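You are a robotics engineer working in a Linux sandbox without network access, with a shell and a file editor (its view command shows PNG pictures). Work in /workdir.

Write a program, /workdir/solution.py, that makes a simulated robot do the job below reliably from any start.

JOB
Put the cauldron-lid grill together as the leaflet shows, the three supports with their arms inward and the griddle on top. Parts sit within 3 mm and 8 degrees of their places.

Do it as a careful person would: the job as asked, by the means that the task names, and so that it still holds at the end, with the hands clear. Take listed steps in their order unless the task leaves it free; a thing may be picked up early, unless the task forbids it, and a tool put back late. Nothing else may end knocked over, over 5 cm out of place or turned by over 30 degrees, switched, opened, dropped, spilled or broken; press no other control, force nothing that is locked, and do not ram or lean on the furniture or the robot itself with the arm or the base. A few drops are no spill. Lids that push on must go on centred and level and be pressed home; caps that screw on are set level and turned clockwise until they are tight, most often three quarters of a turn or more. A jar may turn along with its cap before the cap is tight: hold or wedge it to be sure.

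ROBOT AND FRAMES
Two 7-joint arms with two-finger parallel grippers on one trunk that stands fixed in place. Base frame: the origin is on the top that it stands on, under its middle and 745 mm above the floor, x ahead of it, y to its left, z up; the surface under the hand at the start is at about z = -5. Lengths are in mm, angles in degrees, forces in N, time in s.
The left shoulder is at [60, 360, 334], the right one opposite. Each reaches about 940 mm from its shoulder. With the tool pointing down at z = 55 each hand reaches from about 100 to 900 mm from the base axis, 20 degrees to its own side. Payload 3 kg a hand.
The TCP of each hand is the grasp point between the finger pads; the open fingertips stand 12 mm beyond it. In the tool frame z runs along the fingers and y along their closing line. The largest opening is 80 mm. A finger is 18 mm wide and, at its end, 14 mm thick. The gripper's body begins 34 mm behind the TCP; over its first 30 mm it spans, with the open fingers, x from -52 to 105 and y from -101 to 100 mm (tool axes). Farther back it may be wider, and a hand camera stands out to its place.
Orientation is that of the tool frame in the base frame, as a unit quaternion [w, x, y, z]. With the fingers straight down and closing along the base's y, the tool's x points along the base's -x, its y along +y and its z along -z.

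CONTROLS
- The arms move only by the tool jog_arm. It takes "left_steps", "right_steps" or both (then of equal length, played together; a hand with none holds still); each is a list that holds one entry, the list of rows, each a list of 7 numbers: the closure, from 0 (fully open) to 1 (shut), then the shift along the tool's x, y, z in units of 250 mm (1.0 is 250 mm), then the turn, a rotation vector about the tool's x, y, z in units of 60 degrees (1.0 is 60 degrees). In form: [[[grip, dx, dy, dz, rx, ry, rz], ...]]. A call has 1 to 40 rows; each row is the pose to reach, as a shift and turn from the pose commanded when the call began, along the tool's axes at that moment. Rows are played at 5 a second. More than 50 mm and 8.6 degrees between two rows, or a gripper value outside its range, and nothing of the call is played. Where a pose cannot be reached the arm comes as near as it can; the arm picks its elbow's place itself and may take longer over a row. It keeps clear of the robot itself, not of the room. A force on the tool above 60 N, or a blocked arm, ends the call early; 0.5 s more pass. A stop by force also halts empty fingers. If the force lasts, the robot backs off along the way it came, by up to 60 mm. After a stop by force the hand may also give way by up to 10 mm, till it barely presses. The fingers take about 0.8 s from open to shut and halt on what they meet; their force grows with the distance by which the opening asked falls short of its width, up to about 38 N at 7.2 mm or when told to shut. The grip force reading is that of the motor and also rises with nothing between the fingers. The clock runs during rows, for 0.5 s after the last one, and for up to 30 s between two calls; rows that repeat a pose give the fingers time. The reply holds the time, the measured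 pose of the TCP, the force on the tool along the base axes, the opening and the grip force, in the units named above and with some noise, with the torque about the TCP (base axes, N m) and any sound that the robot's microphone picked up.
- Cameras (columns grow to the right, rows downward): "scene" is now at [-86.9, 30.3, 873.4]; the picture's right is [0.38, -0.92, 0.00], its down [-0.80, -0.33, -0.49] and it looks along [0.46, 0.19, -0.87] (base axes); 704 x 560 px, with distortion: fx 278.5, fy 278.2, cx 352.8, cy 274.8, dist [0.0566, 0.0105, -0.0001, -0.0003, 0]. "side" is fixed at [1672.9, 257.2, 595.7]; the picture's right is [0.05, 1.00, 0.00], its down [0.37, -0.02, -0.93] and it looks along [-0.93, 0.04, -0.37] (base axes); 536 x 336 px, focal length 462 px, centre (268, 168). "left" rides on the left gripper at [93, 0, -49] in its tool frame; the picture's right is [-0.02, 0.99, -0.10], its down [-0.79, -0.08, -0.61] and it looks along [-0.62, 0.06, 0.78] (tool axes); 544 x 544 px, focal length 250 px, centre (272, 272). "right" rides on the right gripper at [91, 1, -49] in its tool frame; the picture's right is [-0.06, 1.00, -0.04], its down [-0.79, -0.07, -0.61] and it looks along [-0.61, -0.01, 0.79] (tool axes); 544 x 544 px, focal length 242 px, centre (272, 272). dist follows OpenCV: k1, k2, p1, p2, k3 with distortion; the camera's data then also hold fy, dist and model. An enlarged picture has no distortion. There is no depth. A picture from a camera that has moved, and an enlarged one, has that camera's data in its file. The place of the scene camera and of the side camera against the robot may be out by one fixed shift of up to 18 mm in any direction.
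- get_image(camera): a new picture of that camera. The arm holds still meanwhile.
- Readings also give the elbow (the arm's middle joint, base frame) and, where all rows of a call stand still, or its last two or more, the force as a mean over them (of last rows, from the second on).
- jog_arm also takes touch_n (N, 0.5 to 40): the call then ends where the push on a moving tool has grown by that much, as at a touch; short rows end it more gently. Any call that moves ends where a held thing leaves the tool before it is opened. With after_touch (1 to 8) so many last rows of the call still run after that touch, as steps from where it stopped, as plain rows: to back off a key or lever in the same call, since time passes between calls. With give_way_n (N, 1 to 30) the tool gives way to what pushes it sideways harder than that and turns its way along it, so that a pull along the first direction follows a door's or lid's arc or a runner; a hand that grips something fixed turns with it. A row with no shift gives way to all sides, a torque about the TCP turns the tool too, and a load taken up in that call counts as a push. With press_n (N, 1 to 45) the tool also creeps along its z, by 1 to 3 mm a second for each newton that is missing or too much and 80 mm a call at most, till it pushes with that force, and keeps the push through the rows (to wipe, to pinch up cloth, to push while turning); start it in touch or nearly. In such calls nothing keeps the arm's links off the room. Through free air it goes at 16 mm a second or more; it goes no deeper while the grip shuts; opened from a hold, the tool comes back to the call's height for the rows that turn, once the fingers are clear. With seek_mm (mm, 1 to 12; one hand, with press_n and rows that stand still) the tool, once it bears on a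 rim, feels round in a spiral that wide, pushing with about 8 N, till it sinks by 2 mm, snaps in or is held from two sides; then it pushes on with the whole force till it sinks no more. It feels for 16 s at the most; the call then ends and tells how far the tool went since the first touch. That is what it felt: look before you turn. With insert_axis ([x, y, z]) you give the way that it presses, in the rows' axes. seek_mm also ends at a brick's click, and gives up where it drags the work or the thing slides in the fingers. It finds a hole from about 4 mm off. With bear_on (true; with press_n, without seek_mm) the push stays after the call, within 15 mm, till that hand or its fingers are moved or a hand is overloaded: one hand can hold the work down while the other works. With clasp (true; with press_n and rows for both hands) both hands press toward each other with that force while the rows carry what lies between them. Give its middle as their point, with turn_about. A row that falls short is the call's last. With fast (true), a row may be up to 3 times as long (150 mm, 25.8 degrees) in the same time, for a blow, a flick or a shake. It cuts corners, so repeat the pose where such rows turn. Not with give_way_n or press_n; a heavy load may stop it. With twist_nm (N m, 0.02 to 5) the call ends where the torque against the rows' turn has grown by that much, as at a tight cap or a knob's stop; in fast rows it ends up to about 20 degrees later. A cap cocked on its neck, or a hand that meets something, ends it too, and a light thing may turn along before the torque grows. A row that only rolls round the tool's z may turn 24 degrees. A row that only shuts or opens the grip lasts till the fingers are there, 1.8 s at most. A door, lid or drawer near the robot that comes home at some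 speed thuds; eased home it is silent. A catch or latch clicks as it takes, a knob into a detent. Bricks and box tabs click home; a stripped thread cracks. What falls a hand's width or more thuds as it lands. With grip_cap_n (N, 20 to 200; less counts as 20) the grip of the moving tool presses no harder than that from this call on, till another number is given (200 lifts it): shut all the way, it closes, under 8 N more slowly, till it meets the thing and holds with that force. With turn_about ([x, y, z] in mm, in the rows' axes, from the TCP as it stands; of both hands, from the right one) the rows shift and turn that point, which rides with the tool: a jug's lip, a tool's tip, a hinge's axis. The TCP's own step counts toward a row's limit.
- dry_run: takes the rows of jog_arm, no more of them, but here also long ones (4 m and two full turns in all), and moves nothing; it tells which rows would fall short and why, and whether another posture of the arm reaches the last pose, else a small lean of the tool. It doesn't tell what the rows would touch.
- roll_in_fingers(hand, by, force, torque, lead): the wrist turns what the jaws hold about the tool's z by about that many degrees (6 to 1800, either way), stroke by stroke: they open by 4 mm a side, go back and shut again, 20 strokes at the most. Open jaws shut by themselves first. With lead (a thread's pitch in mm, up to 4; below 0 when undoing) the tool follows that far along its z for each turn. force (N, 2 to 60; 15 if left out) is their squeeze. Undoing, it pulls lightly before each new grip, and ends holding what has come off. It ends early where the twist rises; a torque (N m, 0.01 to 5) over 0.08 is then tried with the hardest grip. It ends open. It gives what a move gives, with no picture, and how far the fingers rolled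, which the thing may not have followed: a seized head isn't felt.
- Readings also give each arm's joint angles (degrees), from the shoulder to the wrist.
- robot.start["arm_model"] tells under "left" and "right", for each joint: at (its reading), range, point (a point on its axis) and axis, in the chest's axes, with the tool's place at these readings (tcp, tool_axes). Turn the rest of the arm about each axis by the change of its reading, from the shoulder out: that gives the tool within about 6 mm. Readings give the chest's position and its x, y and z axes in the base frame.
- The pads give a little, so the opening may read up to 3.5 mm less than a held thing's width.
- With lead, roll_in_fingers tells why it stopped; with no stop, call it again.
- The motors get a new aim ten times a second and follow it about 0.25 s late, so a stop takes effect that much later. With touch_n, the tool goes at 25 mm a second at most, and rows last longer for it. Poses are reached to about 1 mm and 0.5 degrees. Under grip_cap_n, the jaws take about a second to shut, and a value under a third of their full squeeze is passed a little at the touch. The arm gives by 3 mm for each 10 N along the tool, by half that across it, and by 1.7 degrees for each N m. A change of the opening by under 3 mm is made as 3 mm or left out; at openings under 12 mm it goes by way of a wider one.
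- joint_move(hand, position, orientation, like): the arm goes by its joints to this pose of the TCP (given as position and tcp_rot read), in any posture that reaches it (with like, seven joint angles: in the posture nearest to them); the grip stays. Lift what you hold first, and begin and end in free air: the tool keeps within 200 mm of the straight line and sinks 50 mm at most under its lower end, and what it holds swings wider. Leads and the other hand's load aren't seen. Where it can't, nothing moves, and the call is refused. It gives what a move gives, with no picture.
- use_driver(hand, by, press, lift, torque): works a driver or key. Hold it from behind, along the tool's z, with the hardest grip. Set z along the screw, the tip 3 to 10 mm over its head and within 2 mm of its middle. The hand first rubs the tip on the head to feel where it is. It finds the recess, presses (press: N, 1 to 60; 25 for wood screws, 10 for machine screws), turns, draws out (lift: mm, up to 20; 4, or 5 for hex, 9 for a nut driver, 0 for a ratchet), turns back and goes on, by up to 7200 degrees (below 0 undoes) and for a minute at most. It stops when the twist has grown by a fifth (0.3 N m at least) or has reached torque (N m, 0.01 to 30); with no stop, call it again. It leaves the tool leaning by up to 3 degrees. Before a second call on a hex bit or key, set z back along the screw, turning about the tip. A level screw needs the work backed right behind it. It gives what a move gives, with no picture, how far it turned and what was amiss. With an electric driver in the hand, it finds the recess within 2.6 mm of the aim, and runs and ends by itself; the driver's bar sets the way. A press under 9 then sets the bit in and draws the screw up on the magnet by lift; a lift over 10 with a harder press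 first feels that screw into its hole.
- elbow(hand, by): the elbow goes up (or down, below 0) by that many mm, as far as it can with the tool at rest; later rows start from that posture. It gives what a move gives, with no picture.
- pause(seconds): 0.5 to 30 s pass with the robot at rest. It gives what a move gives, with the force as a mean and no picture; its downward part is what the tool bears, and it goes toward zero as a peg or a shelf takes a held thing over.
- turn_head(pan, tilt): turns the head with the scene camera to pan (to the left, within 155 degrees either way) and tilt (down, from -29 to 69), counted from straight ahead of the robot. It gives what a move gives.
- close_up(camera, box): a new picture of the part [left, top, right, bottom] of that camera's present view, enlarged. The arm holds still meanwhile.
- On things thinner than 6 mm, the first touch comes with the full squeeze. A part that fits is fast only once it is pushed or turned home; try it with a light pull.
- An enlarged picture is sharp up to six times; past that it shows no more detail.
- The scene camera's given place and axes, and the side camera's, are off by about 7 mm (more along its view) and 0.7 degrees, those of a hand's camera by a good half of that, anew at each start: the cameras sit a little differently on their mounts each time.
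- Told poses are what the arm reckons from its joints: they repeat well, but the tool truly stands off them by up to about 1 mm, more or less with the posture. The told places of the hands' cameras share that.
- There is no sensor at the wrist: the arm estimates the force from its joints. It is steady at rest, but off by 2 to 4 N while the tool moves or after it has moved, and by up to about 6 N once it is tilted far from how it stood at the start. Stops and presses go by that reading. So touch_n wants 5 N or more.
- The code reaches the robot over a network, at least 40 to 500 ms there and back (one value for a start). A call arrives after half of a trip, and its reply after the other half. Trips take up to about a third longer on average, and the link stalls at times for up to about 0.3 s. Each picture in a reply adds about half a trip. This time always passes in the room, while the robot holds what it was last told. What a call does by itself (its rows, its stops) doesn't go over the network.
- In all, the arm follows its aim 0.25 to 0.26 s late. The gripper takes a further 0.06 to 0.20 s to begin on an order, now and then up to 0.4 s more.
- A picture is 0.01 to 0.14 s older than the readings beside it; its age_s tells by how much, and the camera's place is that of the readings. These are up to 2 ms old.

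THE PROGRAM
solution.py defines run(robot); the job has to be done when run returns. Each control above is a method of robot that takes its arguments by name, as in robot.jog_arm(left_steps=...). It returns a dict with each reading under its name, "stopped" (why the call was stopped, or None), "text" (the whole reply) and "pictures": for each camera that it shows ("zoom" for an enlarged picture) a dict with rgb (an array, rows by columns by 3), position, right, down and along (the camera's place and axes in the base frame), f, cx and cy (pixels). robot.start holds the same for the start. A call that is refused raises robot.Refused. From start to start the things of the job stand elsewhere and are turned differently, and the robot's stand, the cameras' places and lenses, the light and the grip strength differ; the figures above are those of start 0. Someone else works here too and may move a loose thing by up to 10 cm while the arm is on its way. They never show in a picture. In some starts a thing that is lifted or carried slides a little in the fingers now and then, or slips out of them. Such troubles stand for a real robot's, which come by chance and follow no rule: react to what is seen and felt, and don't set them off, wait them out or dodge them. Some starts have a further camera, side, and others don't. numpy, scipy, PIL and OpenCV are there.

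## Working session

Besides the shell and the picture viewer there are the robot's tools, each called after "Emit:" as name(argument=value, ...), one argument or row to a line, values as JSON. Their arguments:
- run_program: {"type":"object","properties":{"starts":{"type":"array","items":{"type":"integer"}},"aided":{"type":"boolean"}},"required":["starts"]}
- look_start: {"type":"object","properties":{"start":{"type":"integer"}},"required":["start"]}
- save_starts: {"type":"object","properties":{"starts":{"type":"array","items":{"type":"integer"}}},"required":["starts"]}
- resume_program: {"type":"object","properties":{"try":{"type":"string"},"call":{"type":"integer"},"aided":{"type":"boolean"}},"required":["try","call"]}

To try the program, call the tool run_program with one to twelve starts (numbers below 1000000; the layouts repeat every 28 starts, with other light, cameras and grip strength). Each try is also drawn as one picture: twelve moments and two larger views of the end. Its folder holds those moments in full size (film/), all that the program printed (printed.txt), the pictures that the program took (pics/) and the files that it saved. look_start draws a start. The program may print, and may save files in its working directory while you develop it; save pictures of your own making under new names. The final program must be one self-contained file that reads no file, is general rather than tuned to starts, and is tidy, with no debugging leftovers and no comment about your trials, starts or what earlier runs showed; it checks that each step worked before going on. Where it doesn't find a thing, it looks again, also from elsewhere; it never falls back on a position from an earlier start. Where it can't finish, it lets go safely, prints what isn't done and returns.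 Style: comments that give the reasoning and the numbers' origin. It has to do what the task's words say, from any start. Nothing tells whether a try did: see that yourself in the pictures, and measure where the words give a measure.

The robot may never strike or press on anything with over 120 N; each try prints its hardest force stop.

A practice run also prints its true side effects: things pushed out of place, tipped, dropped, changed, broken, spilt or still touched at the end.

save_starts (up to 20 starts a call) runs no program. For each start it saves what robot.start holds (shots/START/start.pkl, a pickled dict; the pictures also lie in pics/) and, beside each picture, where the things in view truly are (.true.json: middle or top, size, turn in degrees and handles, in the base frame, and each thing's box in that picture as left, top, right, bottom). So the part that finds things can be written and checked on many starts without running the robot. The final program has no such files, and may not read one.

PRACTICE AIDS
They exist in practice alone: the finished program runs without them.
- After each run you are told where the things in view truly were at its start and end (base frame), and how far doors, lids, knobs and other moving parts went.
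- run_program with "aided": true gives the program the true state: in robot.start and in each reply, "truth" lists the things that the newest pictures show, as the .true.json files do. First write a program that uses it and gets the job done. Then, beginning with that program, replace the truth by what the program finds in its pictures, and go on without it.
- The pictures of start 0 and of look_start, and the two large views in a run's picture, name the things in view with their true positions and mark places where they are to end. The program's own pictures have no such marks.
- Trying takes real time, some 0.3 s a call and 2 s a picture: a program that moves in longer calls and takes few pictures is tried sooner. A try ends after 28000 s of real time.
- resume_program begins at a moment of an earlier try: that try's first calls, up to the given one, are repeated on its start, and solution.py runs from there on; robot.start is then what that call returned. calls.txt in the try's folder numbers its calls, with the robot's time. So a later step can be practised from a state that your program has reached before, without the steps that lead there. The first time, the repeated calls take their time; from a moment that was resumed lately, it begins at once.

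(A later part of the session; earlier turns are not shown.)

```bash
cd /workdir && ls -la src dev && wc -l src/*
```

```text
dev:
total 1720
drwxr-xr-x 2 agent agent    4096 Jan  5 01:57 .
drwxr-xr-x 8 agent agent    4096 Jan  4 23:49 ..
-rw-r--r-- 1 agent agent    4273 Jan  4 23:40 base.py
-rwxr-xr-x 1 agent agent     157 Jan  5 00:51 build.sh
-rw-r--r-- 1 agent agent     457 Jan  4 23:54 cal0.pkl
-rw-r--r-- 1 agent agent     241 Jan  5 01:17 ed.py
-rw-r--r-- 1 agent agent     435 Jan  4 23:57 g5.py
-rw-r--r-- 1 agent agent    2111 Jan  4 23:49 geo0.py
-rw-r--r-- 1 agent agent    3987 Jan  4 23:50 geo1.py
-rw-r--r-- 1 agent agent    2563 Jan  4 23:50 geo2.py
-rw-r--r-- 1 agent agent    2945 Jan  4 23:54 geo3.py
-rw-r--r-- 1 agent agent    1624 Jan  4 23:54 geo4.py
-rw-r--r-- 1 agent agent     774 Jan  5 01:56 gm.py
-rw-r--r-- 1 agent agent    4408 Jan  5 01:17 hooks.py
-rw-r--r-- 1 agent agent    2075 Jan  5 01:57 lib.py
-rw-r--r-- 1 agent agent 1600617 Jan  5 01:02 m.png
-rw-r--r-- 1 agent agent     640 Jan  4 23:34 mont.py
-rw-r--r-- 1 agent agent     339 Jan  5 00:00 run_collect.py
-rw-r--r-- 1 agent agent     970 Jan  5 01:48 run_x.py
-rw-r--r-- 1 agent agent     779 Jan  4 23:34 summ.py
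-rw-r--r-- 1 agent agent   36765 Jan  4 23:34 summ.txt
-rw-r--r-- 1 agent agent     739 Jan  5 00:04 t1.py
-rw-r--r-- 1 agent agent    1185 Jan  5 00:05 t2.py
-rw-r--r-- 1 agent agent    1086 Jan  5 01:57 t3.py
-rw-r--r-- 1 agent agent     684 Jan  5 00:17 t4.py
-rw-r--r-- 1 agent agent     602 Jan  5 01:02 t5.py
-rw-r--r-- 1 agent agent    1810 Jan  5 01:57 t6.py
-rw-r--r-- 1 agent agent     506 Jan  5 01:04 t7.py
-rw-r--r-- 1 agent agent    1446 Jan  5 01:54 t8.py
-rw-r--r-- 1 agent agent     520 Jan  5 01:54 t9.py

src:
total 88
drwxr-xr-x 2 agent agent  4096 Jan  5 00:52 .
drwxr-xr-x 8 agent agent  4096 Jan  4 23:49 ..
-rw-r--r-- 1 agent agent  1752 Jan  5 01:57 10_geom.py
-rw-r--r-- 1 agent agent  5600 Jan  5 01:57 20_solid.py
-rw-r--r-- 1 agent agent  6406 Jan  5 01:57 30_shapes.py
-rw-r--r-- 1 agent agent 10056 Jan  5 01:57 40_vision.py
-rw-r--r-- 1 agent agent  7045 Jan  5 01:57 45_find.py
-rw-r--r-- 1 agent agent 12238 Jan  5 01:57 50_arm.py
-rw-r--r-- 1 agent agent  2049 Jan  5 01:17 55_calib.py
-rw-r--r-- 1 agent agent  4539 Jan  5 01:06 60_plan.py
-rw-r--r-- 1 agent agent 14075 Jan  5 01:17 70_job.py
   69 src/10_geom.py
  136 src/20_solid.py
  138 src/30_shapes.py
  195 src/40_vision.py
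  157 src/45_find.py
  245 src/50_arm.py
   33 src/55_calib.py
   99 src/60_plan.py
  296 src/70_job.py
 1368 total
```

```bash
cd /workdir && cat src/0* src/10_geom.py src/20_solid.py src/30_shapes.py
```

```text
import functools
import heapq
import itertools
import math
from dataclasses import dataclass

import cv2
import numpy as np
from scipy.optimize import least_squares
from scipy.spatial import ConvexHull
from scipy.spatial.transform import Rotation

# ------------------------------------------------------------------ frames
# Poses are 4 x 4 matrices; lengths are in mm and angles in degrees.

UP = np.array([0.0, 0.0, 1.0])
norm = np.linalg.norm
inv = np.linalg.inv


def unit(v):
    v = np.asarray(v, float)
    return v / np.maximum(norm(v, axis=-1, keepdims=True), 1e-9)


def turn_matrix(v):
    return Rotation.from_rotvec(np.asarray(v, float), degrees=True).as_matrix()


def turn_vector(m):
    return Rotation.from_matrix(m[..., :3, :3]).as_rotvec(degrees=True)


def pose(at=(0, 0, 0), turn=(0, 0, 0)):
    """A pose from a place and a rotation vector or matrix."""
    m = np.eye(4)
    m[:3, :3] = turn[:3, :3] if np.ndim(turn) == 2 else turn_matrix(turn)
    m[:3, 3] = at
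    return m


def spin(angle):
    return pose(turn=[0, 0, angle])


def apply(m, points):
    return np.asarray(points) @ m[:3, :3].T + m[:3, 3]


def moved(m, shift=(0, 0, 0), turn=(0, 0, 0)):
    """The pose shifted, and turned about its own origin, along the outer frame's axes."""
    return pose(m[:3, 3] + shift, turn_matrix(turn) @ m[:3, :3])


def heading(v):
    return np.degrees(np.arctan2(v[1], v[0]))


def angle_between(a, b):
    return np.degrees(np.arccos(np.clip(unit(a) @ unit(b), -1, 1)))


def spread(a, b, step):
    """Points about a step apart between a and b, clear of both ends."""
    a, b = np.asarray(a, float), np.asarray(b, float)
    n = max(1, round(norm(b - a) / step))
    return a + np.outer((np.arange(n) + 0.5) / n, b - a)


# ------------------------------------------------------------------ solids
# Each solid tells its edges as seen from an eye (points and their directions),
# which points it hides from that eye, and how far points are from its surface.

class Lathe:
    """A closed profile of (radius, height) corners, turned about z."""

    def __init__(self, profile, creases):
        self.a = np.array(profile, float)
        self.b = np.roll(self.a, -1, 0)
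        self.creases = creases  # the corners that show as circles
        self.shows = True

    @functools.cache
    def circles(self, step):
        found = []
        for r, z in self.a[list(self.creases)]:
            t = np.linspace(0, 2 * np.pi, int(np.clip(2 * np.pi * r / step, 16, 160)), False)
            c, s = np.cos(t), np.sin(t)
            found.append(np.c_[r * c, r * s, z + 0 * t, -s, c, 0 * t])
        return np.vstack(found)

    def edges(self, eye, step):
        found = [self.circles(step)]
        away = np.hypot(*eye[:2])
        for (r, z0), (r1, z1) in zip(self.a, self.b):
            if r == r1 and z1 > z0 + 3 and r < away:  # an outer wall has two outlines
                for side in (-1, 1):
                    t = np.arctan2(eye[1], eye[0]) + side * np.arccos(r / away)
                    x, y = r * np.cos(t), r * np.sin(t)
                    found.append(spread([x, y, z0, *UP], [x, y, z1, *UP], step))
        return np.vstack(found)

    def hides(self, eye, points):
        ray = unit(eye - points)
        rise = np.where(abs(ray[:, 2:]) < 1e-4, 1e-4, ray[:, 2:])
        (r, z), (dr, dz) = self.a.T, (self.b - self.a).T
        # The ray meets a profile side at the fraction u of it: a quadratic in u.
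        t0, dt = (z - points[:, 2:]) / rise, dz / rise
        x, y = points[:, :1] + t0 * ray[:, :1], points[:, 1:2] + t0 * ray[:, 1:2]
        dx, dy = dt * ray[:, :1], dt * ray[:, 1:2]
        a, b, c = dx * dx + dy * dy - dr * dr + 1e-12, x * dx + y * dy - r * dr, x * x + y * y - r * r
        root = b * b - a * c
        hidden = np.zeros(len(points), bool)
        for sign in (-1, 1):
            u = (sign * np.sqrt(abs(root)) - b) / a
            hidden |= ((root > 0) & (u >= 0) & (u <= 1) & (t0 + u * dt > 0.4)).any(1)
        return hidden

    def distance(self, points):
        p = np.c_[np.hypot(points[:, 0], points[:, 1]), points[:, 2]][:, None] - self.a
        side = self.b - self.a
        u = np.clip((p * side).sum(2) / (side * side).sum(1), 0, 1)
        level = p[..., 1] / (side[:, 1] + 1e-9)
        inside = ((level >= 0) & (level < 1) & (level * side[:, 0] > p[..., 0])).sum(1) % 2
        return norm(p - u[..., None] * side, axis=2).min(1) * (1 - 2 * inside)


class Block:
    """A convex outline of (x, z) corners with a width along y, put at a pose."""

    def __init__(self, outline, width, at=np.eye(4), shows=True):
        near, far = (apply(at, [(x, y, z) for x, z in outline]) for y in (-width / 2, width / 2))
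        self.lines = [*zip(near, np.roll(near, 1, 0)), *zip(far, np.roll(far, 1, 0)), *zip(near, far)]
        self.shows = shows
        self.faces = np.unique(ConvexHull(np.vstack([near, far])).equations.round(6), axis=0)

    def edges(self, eye, step):
        return line_edges(self, step)

    def hides(self, eye, points):
        out = points @ self.faces[:, :3].T + self.faces[:, 3] + 0.03
        rate = unit(eye - points) @ self.faces[:, :3].T + 1e-9
        t = -out / rate
        return np.where(rate < 0, t, 0).max(1) < np.where(rate > 0, t, 1e9).min(1)

    def distance(self, points):
        out = points @ self.faces[:, :3].T + self.faces[:, 3]
        return out.max(1)


class Cover:
    """A shape at a pose that hides edges but shows none itself."""

    def __init__(self, shape, at):
        self.shape, self.back, self.shows = shape, inv(at), False

    def hides(self, eye, points):
        return self.shape.hides(apply(self.back, eye), apply(self.back, points))


def box(x0, x1, z0, z1):
    return [(x0, z0), (x1, z0), (x1, z1), (x0, z1)]


@functools.cache
def line_edges(owner, step):
    found = [spread([*a, *unit(b - a)], [*b, *unit(b - a)], max(step, norm(b - a) / 40))
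             for a, b in owner.lines]
    return np.vstack([np.zeros((0, 6)), *found])


class Shape:
    """Solids, and further straight lines that show on them, all at one scale."""

    def __init__(self, solids, lines=(), scale=1.0):
        self.solids, self.lines, self.scale = solids, lines, scale

    @functools.lru_cache(maxsize=64)
    def scaled(self, scale):
        return Shape(self.solids, self.lines, scale)

    def edges(self, eye, step):
        found = np.vstack([line_edges(self, step),
                           *(s.edges(eye / self.scale, step) for s in self.solids if s.shows)])
        found[:, :3] *= self.scale
        return found

    def points(self):
        """Points along all edges, for telling extent and collisions."""
        return self.scale * np.vstack([s.edges(np.array([1e4, 0, 0]), 6.0) for s in self.solids])[:, :3]

    def hides(self, eye, points):
        return np.any([s.hides(eye / self.scale, points / self.scale) for s in self.solids], 0)

    def distance(self, points):
        return self.scale * np.min([s.distance(points / self.scale) for s in self.solids], 0)


def gap_between(shape, at, other, other_at):
    """About the least distance between two shapes; below 0 where they overlap."""
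    return min(shape.distance(apply(inv(at) @ other_at, other.points)).min(),
               other.distance(apply(inv(other_at) @ at, shape.points)).min())


# ------------------------------------------------------------------ the grill and the hand
# The figures are measured from close pictures, for a grill whose deck is 200 mm wide.
# Grills differ in size by one common factor, which the program measures first.
# Each part's origin is the middle of its foot; the body's is the middle of its deck.

def square(half, z, at=np.eye(4)):
    corners = apply(at, [(x, y, z) for x, y in box(-half, half, -half, half)])
    return list(zip(corners, np.roll(corners, 1, 0)))


TABLE_GUESS = -5.0  # good to 10 mm; enough to aim the first close pictures
DECK_HEIGHT = 50.0  # over the table
BOARD_HEIGHT = 10.0  # the boards that the parts are laid out on
SOCKETS = [spin(90 + 120 * i) @ pose([88, 0, 0]) for i in range(3)]  # x points outward
DECK = Shape([Block(box(-99.7, 99.7, -44.5, -2.6), 199.4, shows=False)],
             square(99.7, -2.6))  # its outline lies at the foot of a bevel
BODY = Shape(
    DECK.solids + [Block(box(-9.4, 9.4, 0, 15.8), 18.8, at) for at in SOCKETS]
    + [Lathe([(0, 0), (13.9, 0), (13.9, 13.8), (12, 16), (7.9, 16), (7.9, 35.6), (6.8, 37), (0, 37)], range(1, 7))],
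    DECK.lines + [line for at in SOCKETS for line in square(5.5, 15.8, at)])


# Loose colour tests on log(R, G, B). They only spare the search hopeless places.

def red(c):
    return c[..., 0] - c[..., 1] > 0.3


def brass(c):
    return c[..., 1] - c[..., 2] > 0.5


def grey(c):
    return (c[..., 1] - c[..., 2] < 0.45) & (c[..., 0] - c[..., 1] < 0.5)


def black(c):
    return grey(c) & (c.mean(-1) < np.log(105))


def pale(c):
    return grey(c) & (c.mean(-1) > np.log(100))


def around(radius, z):
    return [(radius, 0, z), (0, radius, z), (-radius, 0, z), (0, -radius, z)]


@dataclass(eq=False)
class Hold:
    """A way to take a part."""
    width: float  # between the fingers
    point: tuple  # where the pads' middles go
    ledge: float = 0  # the height that the fingertips have to stay above
    spins: tuple = tuple(range(0, 360, 15))  # the tool's turns about the part's axis
    cost: float = 0  # for the planner, in degrees of the tool's lean


@dataclass(eq=False)
class Kind:
    name: str
    shape: Shape
    tint: object  # its colour test
    probes: list  # points inside it, where that colour has to show
    seat: float = 0  # the height of its foot over the deck, once it is in place
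    lead: float = 0  # how far it goes down from meeting its pin or socket to its seat
    holds: tuple = ()


GRILL = Kind("grill body", BODY, red, [(x, y, -5) for x, y in box(-82, 82, -82, 82)])
PAN = Kind(  # too wide for the jaws, so it is taken by the collar round its hole
    "drip pan",
    Shape([Lathe([(14.6, 0), (72, 0), (72, 22), (68.9, 22), (68.9, 4), (17.9, 4), (17.9, 12), (14.6, 12)],
                 (0, 1, 2, 3, 6, 7))]),
    grey, around(44, 3), seat=0, lead=37, holds=(Hold(36, (0, 0, 8), ledge=4),))
HEAD = Kind(
    "burner head",
    Shape([Lathe([(0, 0), (26.9, 0), (26.9, 30.1), (6, 30.1), (6, 49.2), (0, 50)], range(1, 5))]),
    grey, around(14, 29), seat=16, lead=21, holds=(Hold(54, (0, 0, 21)),))
RING = Kind(
    "flame ring",
    Shape([Lathe([(6.5, 0), (27, 0), (27, 13), (6.5, 13)], range(4))]),
    brass, around(17, 12), seat=46.1, lead=20, holds=(Hold(54, (0, 0, 7)),))
CAP = Kind(
    "burner cap",
    Shape([Lathe([(0, 0), (28.5, 0), (28.5, 11), (0, 13.2)], (1, 2))]),
    black, around(17, 6), seat=59.1, lead=7, holds=(Hold(57, (0, 0, 6)),))
SUPPORT = Kind(  # post, arm (along -x), lip and peg
    "lid support",
    Shape([Block(box(-7.1, 7.5, 20, 87.5), 12),
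           Block([(-7.1, 87.5), (-36.5, 87.5), (-36.5, 81), (-7.1, 68)], 12),
           Block([(7.5, 87.5), (7.5, 97.7), (2.6, 91.8), (2.6, 87.5)], 12),
           Block(box(-5, 5, 0.3, 20), 10)]),
    black, [(0, 0, 30), (0, 0, 55), (0, 0, 80), (-22, 0, 82)], seat=0, lead=16,
    holds=(Hold(12, (0, 0, 71), spins=(0, 180)),  # by its cheeks
           Hold(44, (-14.5, 0, 83), spins=(90, 270), cost=25)))  # from its back to its arm's tip
PEGLESS = Shape(SUPPORT.shape.solids[:3])  # what shows of a support in its holder or socket
GRIDDLE = Kind(  # taken by its knob; it goes down between the supports' lips
    "griddle",
    Shape([Lathe([(0, 0), (89, 0), (89, 5.6), (70, 12.8), (50, 19.2), (30, 23), (10.6, 25.2),
                  (10.6, 36.5), (13.8, 36.5), (13.8, 51.4), (0, 52)], (1, 2, 3, 4, 9))]),
    black, around(58, 8), seat=87.5, lead=10.5, holds=(Hold(28, (0, 0, 43)),))

LEAFLET = Kind(  # a sloping card on a stand; its origin is the middle of its lower edge
    "leaflet",
    Shape([Block([(0, 0), (186, 0), (148, 256)], 405, shows=False)],
          square(1, 0, pose([74, 0, 128], [0, -60, 0]) @ np.diag([148, 202.5, 1, 1]))),
    pale, [(0.578 * z, y, z) for z in (8, 70) for y in (-190, -70, 60, 190)])
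LEAFLET_FOOT = Shape(LEAFLET.shape.solids, list(itertools.pairwise(  # its top is often out of sight
    np.array([[50, -202.5, 87], [0, -202.5, 0], [0, 202.5, 0], [50, 202.5, 87]]))))

# The leaflet's steps 2 to 7 (step 1 is the body itself).
STEPS = [PAN, HEAD, RING, CAP, SUPPORT, SUPPORT, SUPPORT, GRIDDLE]

# The hand in its tool frame, from the robot's data and from side views of it.
FINGERTIP = [(-10.5, -6.5), (10.5, -6.5), (10, 9), (6.5, 12), (-6.5, 12), (-10, 9)]
PAD_MIDDLE = 3.0  # beyond the TCP
PALM = Shape([Block([(-16, -34), (16, -34), (21, -42), (21, -110), (-21, -110), (-21, -42)], 203)])
HAND_REST = Shape([*PALM.solids,
                   Block(box(-53, -21, -82, -42), 38),  # the box at its back
                   Block([(21, -100), (21, -80), (92, -42), (106, -42), (118, -72), (95, -90)], 50),
                   Lathe([(0, -290), (46, -290), (46, -148), (90, -148), (90, -108), (0, -108)], (1, 3, 4))])
MAST = Shape([Lathe([(0, 0), (50, 0), (50, 90), (0, 90)], (1, 2)),  # the scene camera's, facing ahead
              Block(box(-112, 70, 90, 118), 56),
              Block([(-28, 118), (12, 118), (-140, 800), (-180, 800)], 36)])
ARM_BASE = Shape([Lathe([(0, 0), (100, 0), (100, 410), (0, 410)], (1, 2))])


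@functools.lru_cache(maxsize=64)
def fingers(opening):
    shank = [(5, -6.5), (14.5, -6.5), (25, -22), (25, -34), (9, -34)]
    solids = []
    for side in (0, 180):
        solids += [Block(FINGERTIP, 13.5, spin(side) @ pose([0, opening / 2 + 6.75, 0])),
                   Block(shank, 22, spin(side + 90) @ pose([opening / 2, 0, 0]))]
    return Shape(solids)

cat: 'src/0*': No such file or directory
```

```bash
cd /workdir && cat src/40_vision.py src/45_find.py
```

```text
# ------------------------------------------------------------------ fitting shapes to pictures

def log_colour(rgb):
    """Logarithms make contrast count alike in bright and dim light; 20 keeps black's grain down."""
    return np.log(rgb + 20)


def sample(image, pixels):
    return cv2.remap(image, pixels.astype(np.float32), None, cv2.INTER_LINEAR,
                     borderMode=cv2.BORDER_REPLICATE)


def balanced(directions, count):
    """Indices that pick all directions about equally often, so that a shape's short
    sides count as much as its long ones and a mere long line is not taken for it."""
    skip = len(directions) // 60 + 1
    alike = np.maximum(directions @ directions[::skip].T, 0) ** 2
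    weight = np.cumsum(1 / (2 + skip * (alike * alike).sum(1)))
    return np.searchsorted(weight, weight[-1] * (np.arange(count) + 0.5) / count)


class View:
    """A picture with its pinhole camera."""

    def __init__(self, rgb, camera, f, centre):
        self.rgb, self.camera, self.f, self.centre = rgb, camera, f, np.asarray(centre, float)
        self.size = np.array(rgb.shape[1::-1])
        self.image = cv2.GaussianBlur(rgb.astype(np.float32), (0, 0), 1.0)
        self.screens, self.fields = [], {}

    @classmethod
    def of(cls, picture):
        axes = np.array([picture["right"], picture["down"], picture["along"]]).T
        camera = pose(picture["position"], Rotation.from_matrix(axes).as_matrix())
        # The told centre counts from the picture's corner, arrays from a pixel's middle.
        return cls(picture["rgb"], camera, picture["f"], [picture["cx"] - 0.5, picture["cy"] - 0.5])

    def pixels(self, seen):
        return seen[..., :2] / np.maximum(seen[..., 2:], 1.0) * self.f + self.centre

    def project(self, points):
        return self.pixels(apply(inv(self.camera), points))

    def per_mm(self, points):
        return self.f / max(np.median(apply(inv(self.camera), points)[..., 2]), 50)

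    def contains(self, pixels):
        return ((pixels > 3) & (pixels < self.size - 4)).all(-1)

    def screen(self, obstacles):
        """Notes what may stand in the way, each (shape, pose), and the box of pixels that it fills."""
        for shape, at in obstacles:
            pixels = self.project(apply(at, shape.points))
            self.screens.append((Cover(shape, at), pixels.min(0) - 20, pixels.max(0) + 20))
        return self

    def shows(self, points):
        """Which points of the base frame lie in the picture with no screen before them."""
        pixels = self.project(points)
        free = self.contains(pixels)
        for cover, low, high in self.screens:
            behind = free & ((pixels > low) & (pixels < high)).all(1)
            if behind.any():
                free[behind] = ~cover.hides(self.camera[:3, 3], points[behind])
        return free

    def edges(self, shape, at, step, whole=False):
        """The shape's visible edge points, their pixels, and the edges' normals there."""
        seen = inv(self.camera) @ at
        eye = inv(seen)[:3, 3]
        edges = shape.edges(eye, step)
        edges = edges[~shape.hides(eye, edges[:, :3])]
        edges = edges if whole else edges[self.shows(apply(at, edges[:, :3]))]
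        pixels = self.pixels(apply(seen, edges[:, :3]))
        along = unit(self.pixels(apply(seen, edges[:, :3] + 0.1 * edges[:, 3:])) - pixels)
        return edges[:, :3], pixels, along[:, ::-1] * [1, -1]

    def outline(self, shape, at, width):
        """Pairs of points, that far (mm) inside and outside the shape's silhouette."""
        eye = apply(inv(at), self.camera[:3, 3])
        edges = shape.edges(eye, 4.0)
        rays = unit(edges[:, :3] - eye)
        pairs = edges[:, None, :3] + unit(np.cross(edges[:, 3:], rays))[:, None] * [[width], [-width]]
        inside = shape.hides(eye, (eye + 3 * (pairs - eye)).reshape(-1, 3)).reshape(-1, 2)
        pairs[inside[:, 1]] = pairs[inside[:, 1], ::-1]
        return pairs[inside.sum(1) == 1]

    def standout(self, inner, outer):
        """Near 1 where the inner pixels share a colour that the outer ones lack, else near 0."""
        inner, outer = (log_colour(sample(self.image, pixels)) for pixels in (inner, outer))
        own = np.median(inner, 1, keepdims=True)
        return np.tanh((norm(outer - own, axis=2) - norm(inner - own, axis=2)) / 0.3).mean(1)

    def match(self, pixels, normals, band):
        """How far along its normal each point's edge lies, and how sure that is (0 to 1).

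        Every step of colour within the band (px) votes, by its contrast and its nearness."""
        stride = max(1.0, band / 8)
        reach = np.ceil(2.5 * band / stride) + 6
        s = np.arange(-reach, reach + 1) * stride
        line = pixels[:, None] + s[:, None] * normals[:, None]
        along = (normals[:, ::-1] * [1, -1])[:, None]
        strips = [sample(self.image, line + d * along) for d in (-6, -4, -2, 0, 2, 4, 6)]
        colour = np.mean(strips, 0)
        slope = norm(colour[:, 3:-1] - colour[:, 1:-3], axis=2)
        before, peak, after = slope[:, :-2], slope[:, 1:-1], slope[:, 2:]
        top = (peak > before) & (peak >= after)
        at = s[3:-3] + stride * top * (after - before) / np.maximum(2 * (2 * peak - before - after), 1e-6)
        across = norm(log_colour(colour[:, 5:-1]) - log_colour(colour[:, 1:-5]), axis=2)
        oblique = norm(log_colour(strips[-1]) - log_colour(strips[0]), axis=2)[:, 3:-3]
        grain = min(np.quantile(across, 0.2), 0.03)
        contrast = top * np.maximum(across - 0.4 * np.maximum(oblique - 3 * grain, 0) - grain, 0)
        vote = contrast ** 2 / (contrast ** 2 + (0.04 + 2 * grain) ** 2) * np.exp(-0.5 * (at / band) ** 2)
        share = (vote * contrast ** 0.25) ** 3 + 1e-12
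        return (share * at).sum(1) / share.sum(1), vote.max(1)

    def field(self, blur):
        """Each pixel's edge direction as a doubled angle, of length near 1 on a clear edge."""
        blur = round(max(blur, 1.0) * 2) / 2
        if blur not in self.fields:
            field = np.zeros((*self.rgb.shape[:2], 3), np.float32)
            for channel in cv2.split(self.image):
                # A blurred step's slope, times 2.5 blurs, is the step's height.
                gy, gx = np.gradient(log_colour(cv2.GaussianBlur(channel, (0, 0), blur)) * 2.5 * math.hypot(blur, 1.5))
                field += np.dstack([gx * gx - gy * gy, 2 * gx * gy, gx * gx + gy * gy])
            field[[0, -1]] = field[:, [0, -1]] = 0
            self.fields[blur] = field[..., :2] / (field[..., 2:] + 0.1 ** 2)
        return self.fields[blur]


def search(view, shape, probes, tint, poses, reach, step):
    """Slides each pose over the table, up to reach either way, till the shape's edges lie
    on edges of the picture. Returns (score, pose) of the best places, the best first."""
    ticks = np.arange(-round(reach / step), round(reach / step) + 1) * step
    grid = np.stack(np.meshgrid(ticks, ticks, 0.0), -1).reshape(-1, 3)
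    shifts = (grid @ view.camera[:3, :3])[:, None]
    back, hits = inv(view.camera), []
    for at in poses:
        pixels = view.pixels(apply(back @ at, probes) + shifts)
        alive = np.arange(len(grid))
        if tint:
            alive = alive[(tint(log_colour(sample(view.image, pixels))) & view.contains(pixels)).mean(1) > 0.7]
        if not len(alive):
            continue
        typical = moved(at, grid[alive].mean(0))
        points, _, normals = view.edges(shape, typical, 4.0, whole=True)
        pairs = apply(back @ at, view.outline(shape, typical, step))
        if len(points) < 20 or len(pairs) < 8:
            continue
        seen = apply(back @ at, points)
        field = view.field(0.5 * step * view.per_mm(apply(at, points)))
        doubled = np.c_[normals[:, 0] ** 2 - normals[:, 1] ** 2, 2 * normals.prod(1)]
        outward = unit(pairs[:, 1] - pairs[:, 0])
        for count in (16, 50, 200):  # a few points weed most places out
            some, ends = balanced(doubled, count), balanced(outward, count)
            score = (sample(field, view.pixels(seen[some] + shifts[alive])) * doubled[some]).sum(2).mean(1)
            score += 0.5 * view.standout(*(view.pixels(pairs[ends, i] + shifts[alive]) for i in (0, 1)))
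            best = np.argsort(-score)[:max(len(alive) // 8, 30)]
            alive, score = alive[best], score[best]
        for _ in range(3):
            if len(alive):
                hits.append((float(score[0]), moved(at, grid[alive[0]])))
                apart = norm(grid[alive] - grid[alive[0]], axis=1) > 20
                alive, score = alive[apart], score[apart]
    return sorted(hits, key=lambda hit: -hit[0])


def fit(views, shape, place, doubt, widths):
    """Least-squares fit of a shape's edges to pictures.

    place(x) gives the shape's pose for the unknowns x, and doubt is how far each of them
    may be from zero. The band in which edges are sought narrows through widths (mm).
    Returns the share of edges found, and the pose."""
    doubt = np.asarray(doubt, float)
    x, found = np.zeros(len(doubt)), []
    for width in widths:
        lhs, rhs, found = np.diag(doubt ** -2.0), -x / doubt ** 2, []
        at, nudged = place(x), [place(x + d) for d in np.diag(doubt * 1e-3)]
        for view in views:
            points, pixels, normals = view.edges(shape, at, 2.0)
            if len(points) < 8:
                continue
            band = max(width * view.per_mm(apply(at, points)), 1.0)
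            offset, sure = view.match(pixels, normals, band)
            rates = np.array([((view.project(apply(m, points)) - pixels) * normals).sum(1)
                              for m in nudged]).T / (doubt * 1e-3)
            # Neighbouring points err together, so each counts for less than its band says.
            weight = sure / (2 * band) ** 2
            lhs += rates.T @ (rates * weight[:, None])
            rhs += rates.T @ (weight * offset)
            found.append(sure)
        x = x + np.linalg.solve(lhs, rhs)
    return float(np.concatenate(found).mean()) if found else 0.0, place(x)


# ------------------------------------------------------------------ finding things

NARROWING = (2.5, 2, 1.5, 1, 0.7, 0.5, 0.35)  # mm; from a search's step to the models' accuracy


@dataclass(eq=False)
class Thing:
    kind: Kind
    at: np.ndarray
    scale: float
    found: float = 0  # how well the pictures bore it out

    @property
    def shape(self):
        return self.kind.shape.scaled(self.scale)

    @property
    def shown(self):
        return (PEGLESS if self.kind is SUPPORT else self.kind.shape).scaled(self.scale)

    @property
    def points(self):
        return apply(self.at, self.shape.points)

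    @property
    def place(self):
        return self.at[:3, 3]

    @property
    def middle(self):
        return self.points.mean(0)


def sized(at, scale):
    return at @ np.diag([scale, scale, scale, 1.0])


def refine(views, shape, at, doubt, widths=NARROWING):
    """A fit of the pose's shift and turn along the base's axes."""
    return fit(views, shape, lambda x: moved(at, x[:3], x[3:]), doubt, widths)


def fit_held(view, shape, tool, held):
    """A fit of a held part. The pads fix it across them; along them it may slide and pivot."""
    return fit([view], shape, lambda x: tool @ pose(x[:3], x[3:]) @ held,
               [3, 0.5, 3, 0.5, 5, 0.5], (3, *NARROWING, 0.25))


def best_of(fits):
    return max(fits, key=lambda f: f[0], default=(0.0, None))


def varied(hits, each, total):
    """The best poses of a search, with only so many of them at any one spot."""
    taken = []
    for _, at in hits:
        if len(taken) < total and sum(norm((at - other)[:3, 3]) < 20 for other in taken) < each:
            taken.append(at)
    return taken


def find_body(view):
    """The body in an overview: first its square deck, then which way round its sockets stand."""
    def standing(x, y, yaw, scale):
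        return sized(pose([x, y, TABLE_GUESS + DECK_HEIGHT * scale], [0, 0, yaw]), scale)

    scales, fits = np.arange(0.88, 1.15, 0.06), []
    decks = search(view, DECK, GRILL.probes, red,
                   [standing(450, 0, yaw, scale) for scale in scales for yaw in range(0, 90, 5)], 450, 6)
    for _, deck in decks[:3]:
        poses = [standing(*deck[:2, 3], heading(deck[:, 0]) + quarter + turn, scale)
                 for scale in np.r_[scales, scales + 0.03] for quarter in (0, 90, 180, 270) for turn in (-2, 0, 2)]
        for _, at in search(view, BODY, GRILL.probes, red, poses, 24, 3)[:2]:
            first = np.r_[at[:2, 3], heading(at[:, 0]), norm(at[:, 0])]
            fits.append(fit([view], BODY, lambda x: standing(*first + x), [8, 8, 4, 0.05], (3, 2, 1.5, 1, 0.7)))
    found, at = best_of(fits)
    if found < 0.5:  # the right way round gives about 0.7, a wrong one 0.4
        return None
    scale = norm(at[:, 0])
    return Thing(GRILL, sized(at, 1 / scale), scale, found)


def find_again(view, body, shape, reach):
    """(share of edges found, pose) of the body, sought near where it was."""
    poses = [moved(body.at, UP * rise, UP * turn) for rise in (-24, -12, 0, 12, 24) for turn in range(-30, 31, 3)]
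    hits = search(view, shape, body.scale * np.array(GRILL.probes), None, poses, reach, 4)
    return best_of(refine([view], shape, at, [5, 5, 10, 0.5, 0.5, 3], (4, 3, 2, 1.5, 1, 0.7, 0.5))
                   for at in varied(hits, 3, 6))


def find_leaflet(view, middle, table):
    """The leaflet's stand, as an obstacle. It has a size of its own."""
    poses = [sized(pose([*middle[:2], table], [0, 0, yaw]) @ pose([300, 0, 0]), scale)
             for yaw in range(0, 360, 3) for scale in (0.96, 1.0, 1.04)]  # it faces the work
    found, at = best_of(
        fit([view], LEAFLET.shape, lambda x: sized(moved(at, [x[0], x[1], 0], UP * x[2]), 1 + x[3]),
            [10, 10, 3, 0.04], (6, 5, 4, 3, 2.5))
        for at in varied(search(view, LEAFLET_FOOT, LEAFLET.probes, pale, poses, 420, 10), 2, 16))
    if found < 0.58:  # other straight edges in the room give less
        return None
    scale = norm(at[:, 0])
    return Thing(LEAFLET, sized(at, 1 / scale), scale, found)


def guesses(view, part, poses, middles, reach, count):
    """Where, near the middles, the picture may show such a part in one of the poses."""
    poses = [moved(at, [x, y, 0]) for at in poses for x, y, *_ in middles]
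    step = 5 if part.kind in (PAN, GRIDDLE) else 3
    return varied(search(view, part.shown, part.scale * np.array(part.kind.probes), part.kind.tint,
                         poses, reach, step), 2, count)


def laid_out(view, part, table, middles, reach, count):
    """Guesses of where such a part lies as someone would lay it out."""
    board = table + BOARD_HEIGHT
    if part.kind is SUPPORT:  # it stands loosely in a holder, and its arm tips it by about 3 degrees
        poses = [pose(UP * board, UP * yaw) @ pose(turn=[0, -3, 0]) for yaw in range(0, 360, 12)]
        return guesses(view, part, poses, middles, reach, 2 * count)
    level = guesses(view, part, [pose(UP * board), pose(UP * table)], middles, reach, count)
    radius, poses = part.shape.points[:, 0].max(), []
    for span in (1.1, 1.7):  # or it leans from the table onto a board's edge, so many radii away
        tilt = np.degrees(np.arcsin(BOARD_HEIGHT / (span * radius)))
        poses += [pose(UP * (table + BOARD_HEIGHT / span), apply(spin(yaw), [tilt, 0, 0])) for yaw in range(0, 360, 45)]
    return level + guesses(view, part, poses, [at[:3, 3] for at in level], 15, count)


def likeness(view, shape, at):
    """How well the picture bears the shape out: 1 or more for a part in plain sight."""
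    points, pixels, normals = view.edges(shape, at, 2.0)
    pairs = apply(at, view.outline(shape, at, 1.5))
    pairs = view.project(pairs[view.shows(pairs.mean(1))])
    if len(points) < 20 or len(pairs) < 8:
        return 0.0
    sure = view.match(pixels, normals, max(0.4 * view.per_mm(apply(at, points)), 1.0))[1]
    some = balanced(np.c_[normals[:, 0] ** 2 - normals[:, 1] ** 2, 2 * normals.prod(1)], 400)
    pairs = pairs[balanced(unit(pairs[:, 1] - pairs[:, 0]), 200)]
    in_sight = view.shows(apply(at, shape.points)).mean()
    return (sure[some].mean() + 0.5 * view.standout(pairs[None, :, 0], pairs[None, :, 1])[0]) * in_sight ** 0.25


def judge(views, part, poses):
    """Fits each pose to all the pictures; returns a thing for each spot, the likeliest first."""
    things = []
    for at in poses:
        at = refine(views, part.shown, at, [5, 5, 3, 4, 4, 8])[1]
        things.append(Thing(part.kind, at, part.scale, np.mean([likeness(view, part.shown, at) for view in views])))
    things.sort(key=lambda thing: -thing.found)
    return [thing for i, thing in enumerate(things)
            if all(norm(thing.middle - other.middle) > 20 for other in things[:i])]


def same_spot(views, thing, other):
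    """Whether two sightings are of one and the same thing in the pictures."""
    middles = np.array([thing.middle, other.middle])
    return all(norm(np.subtract(*view.project(middles))) < 22 * view.per_mm(middles) for view in views)
```

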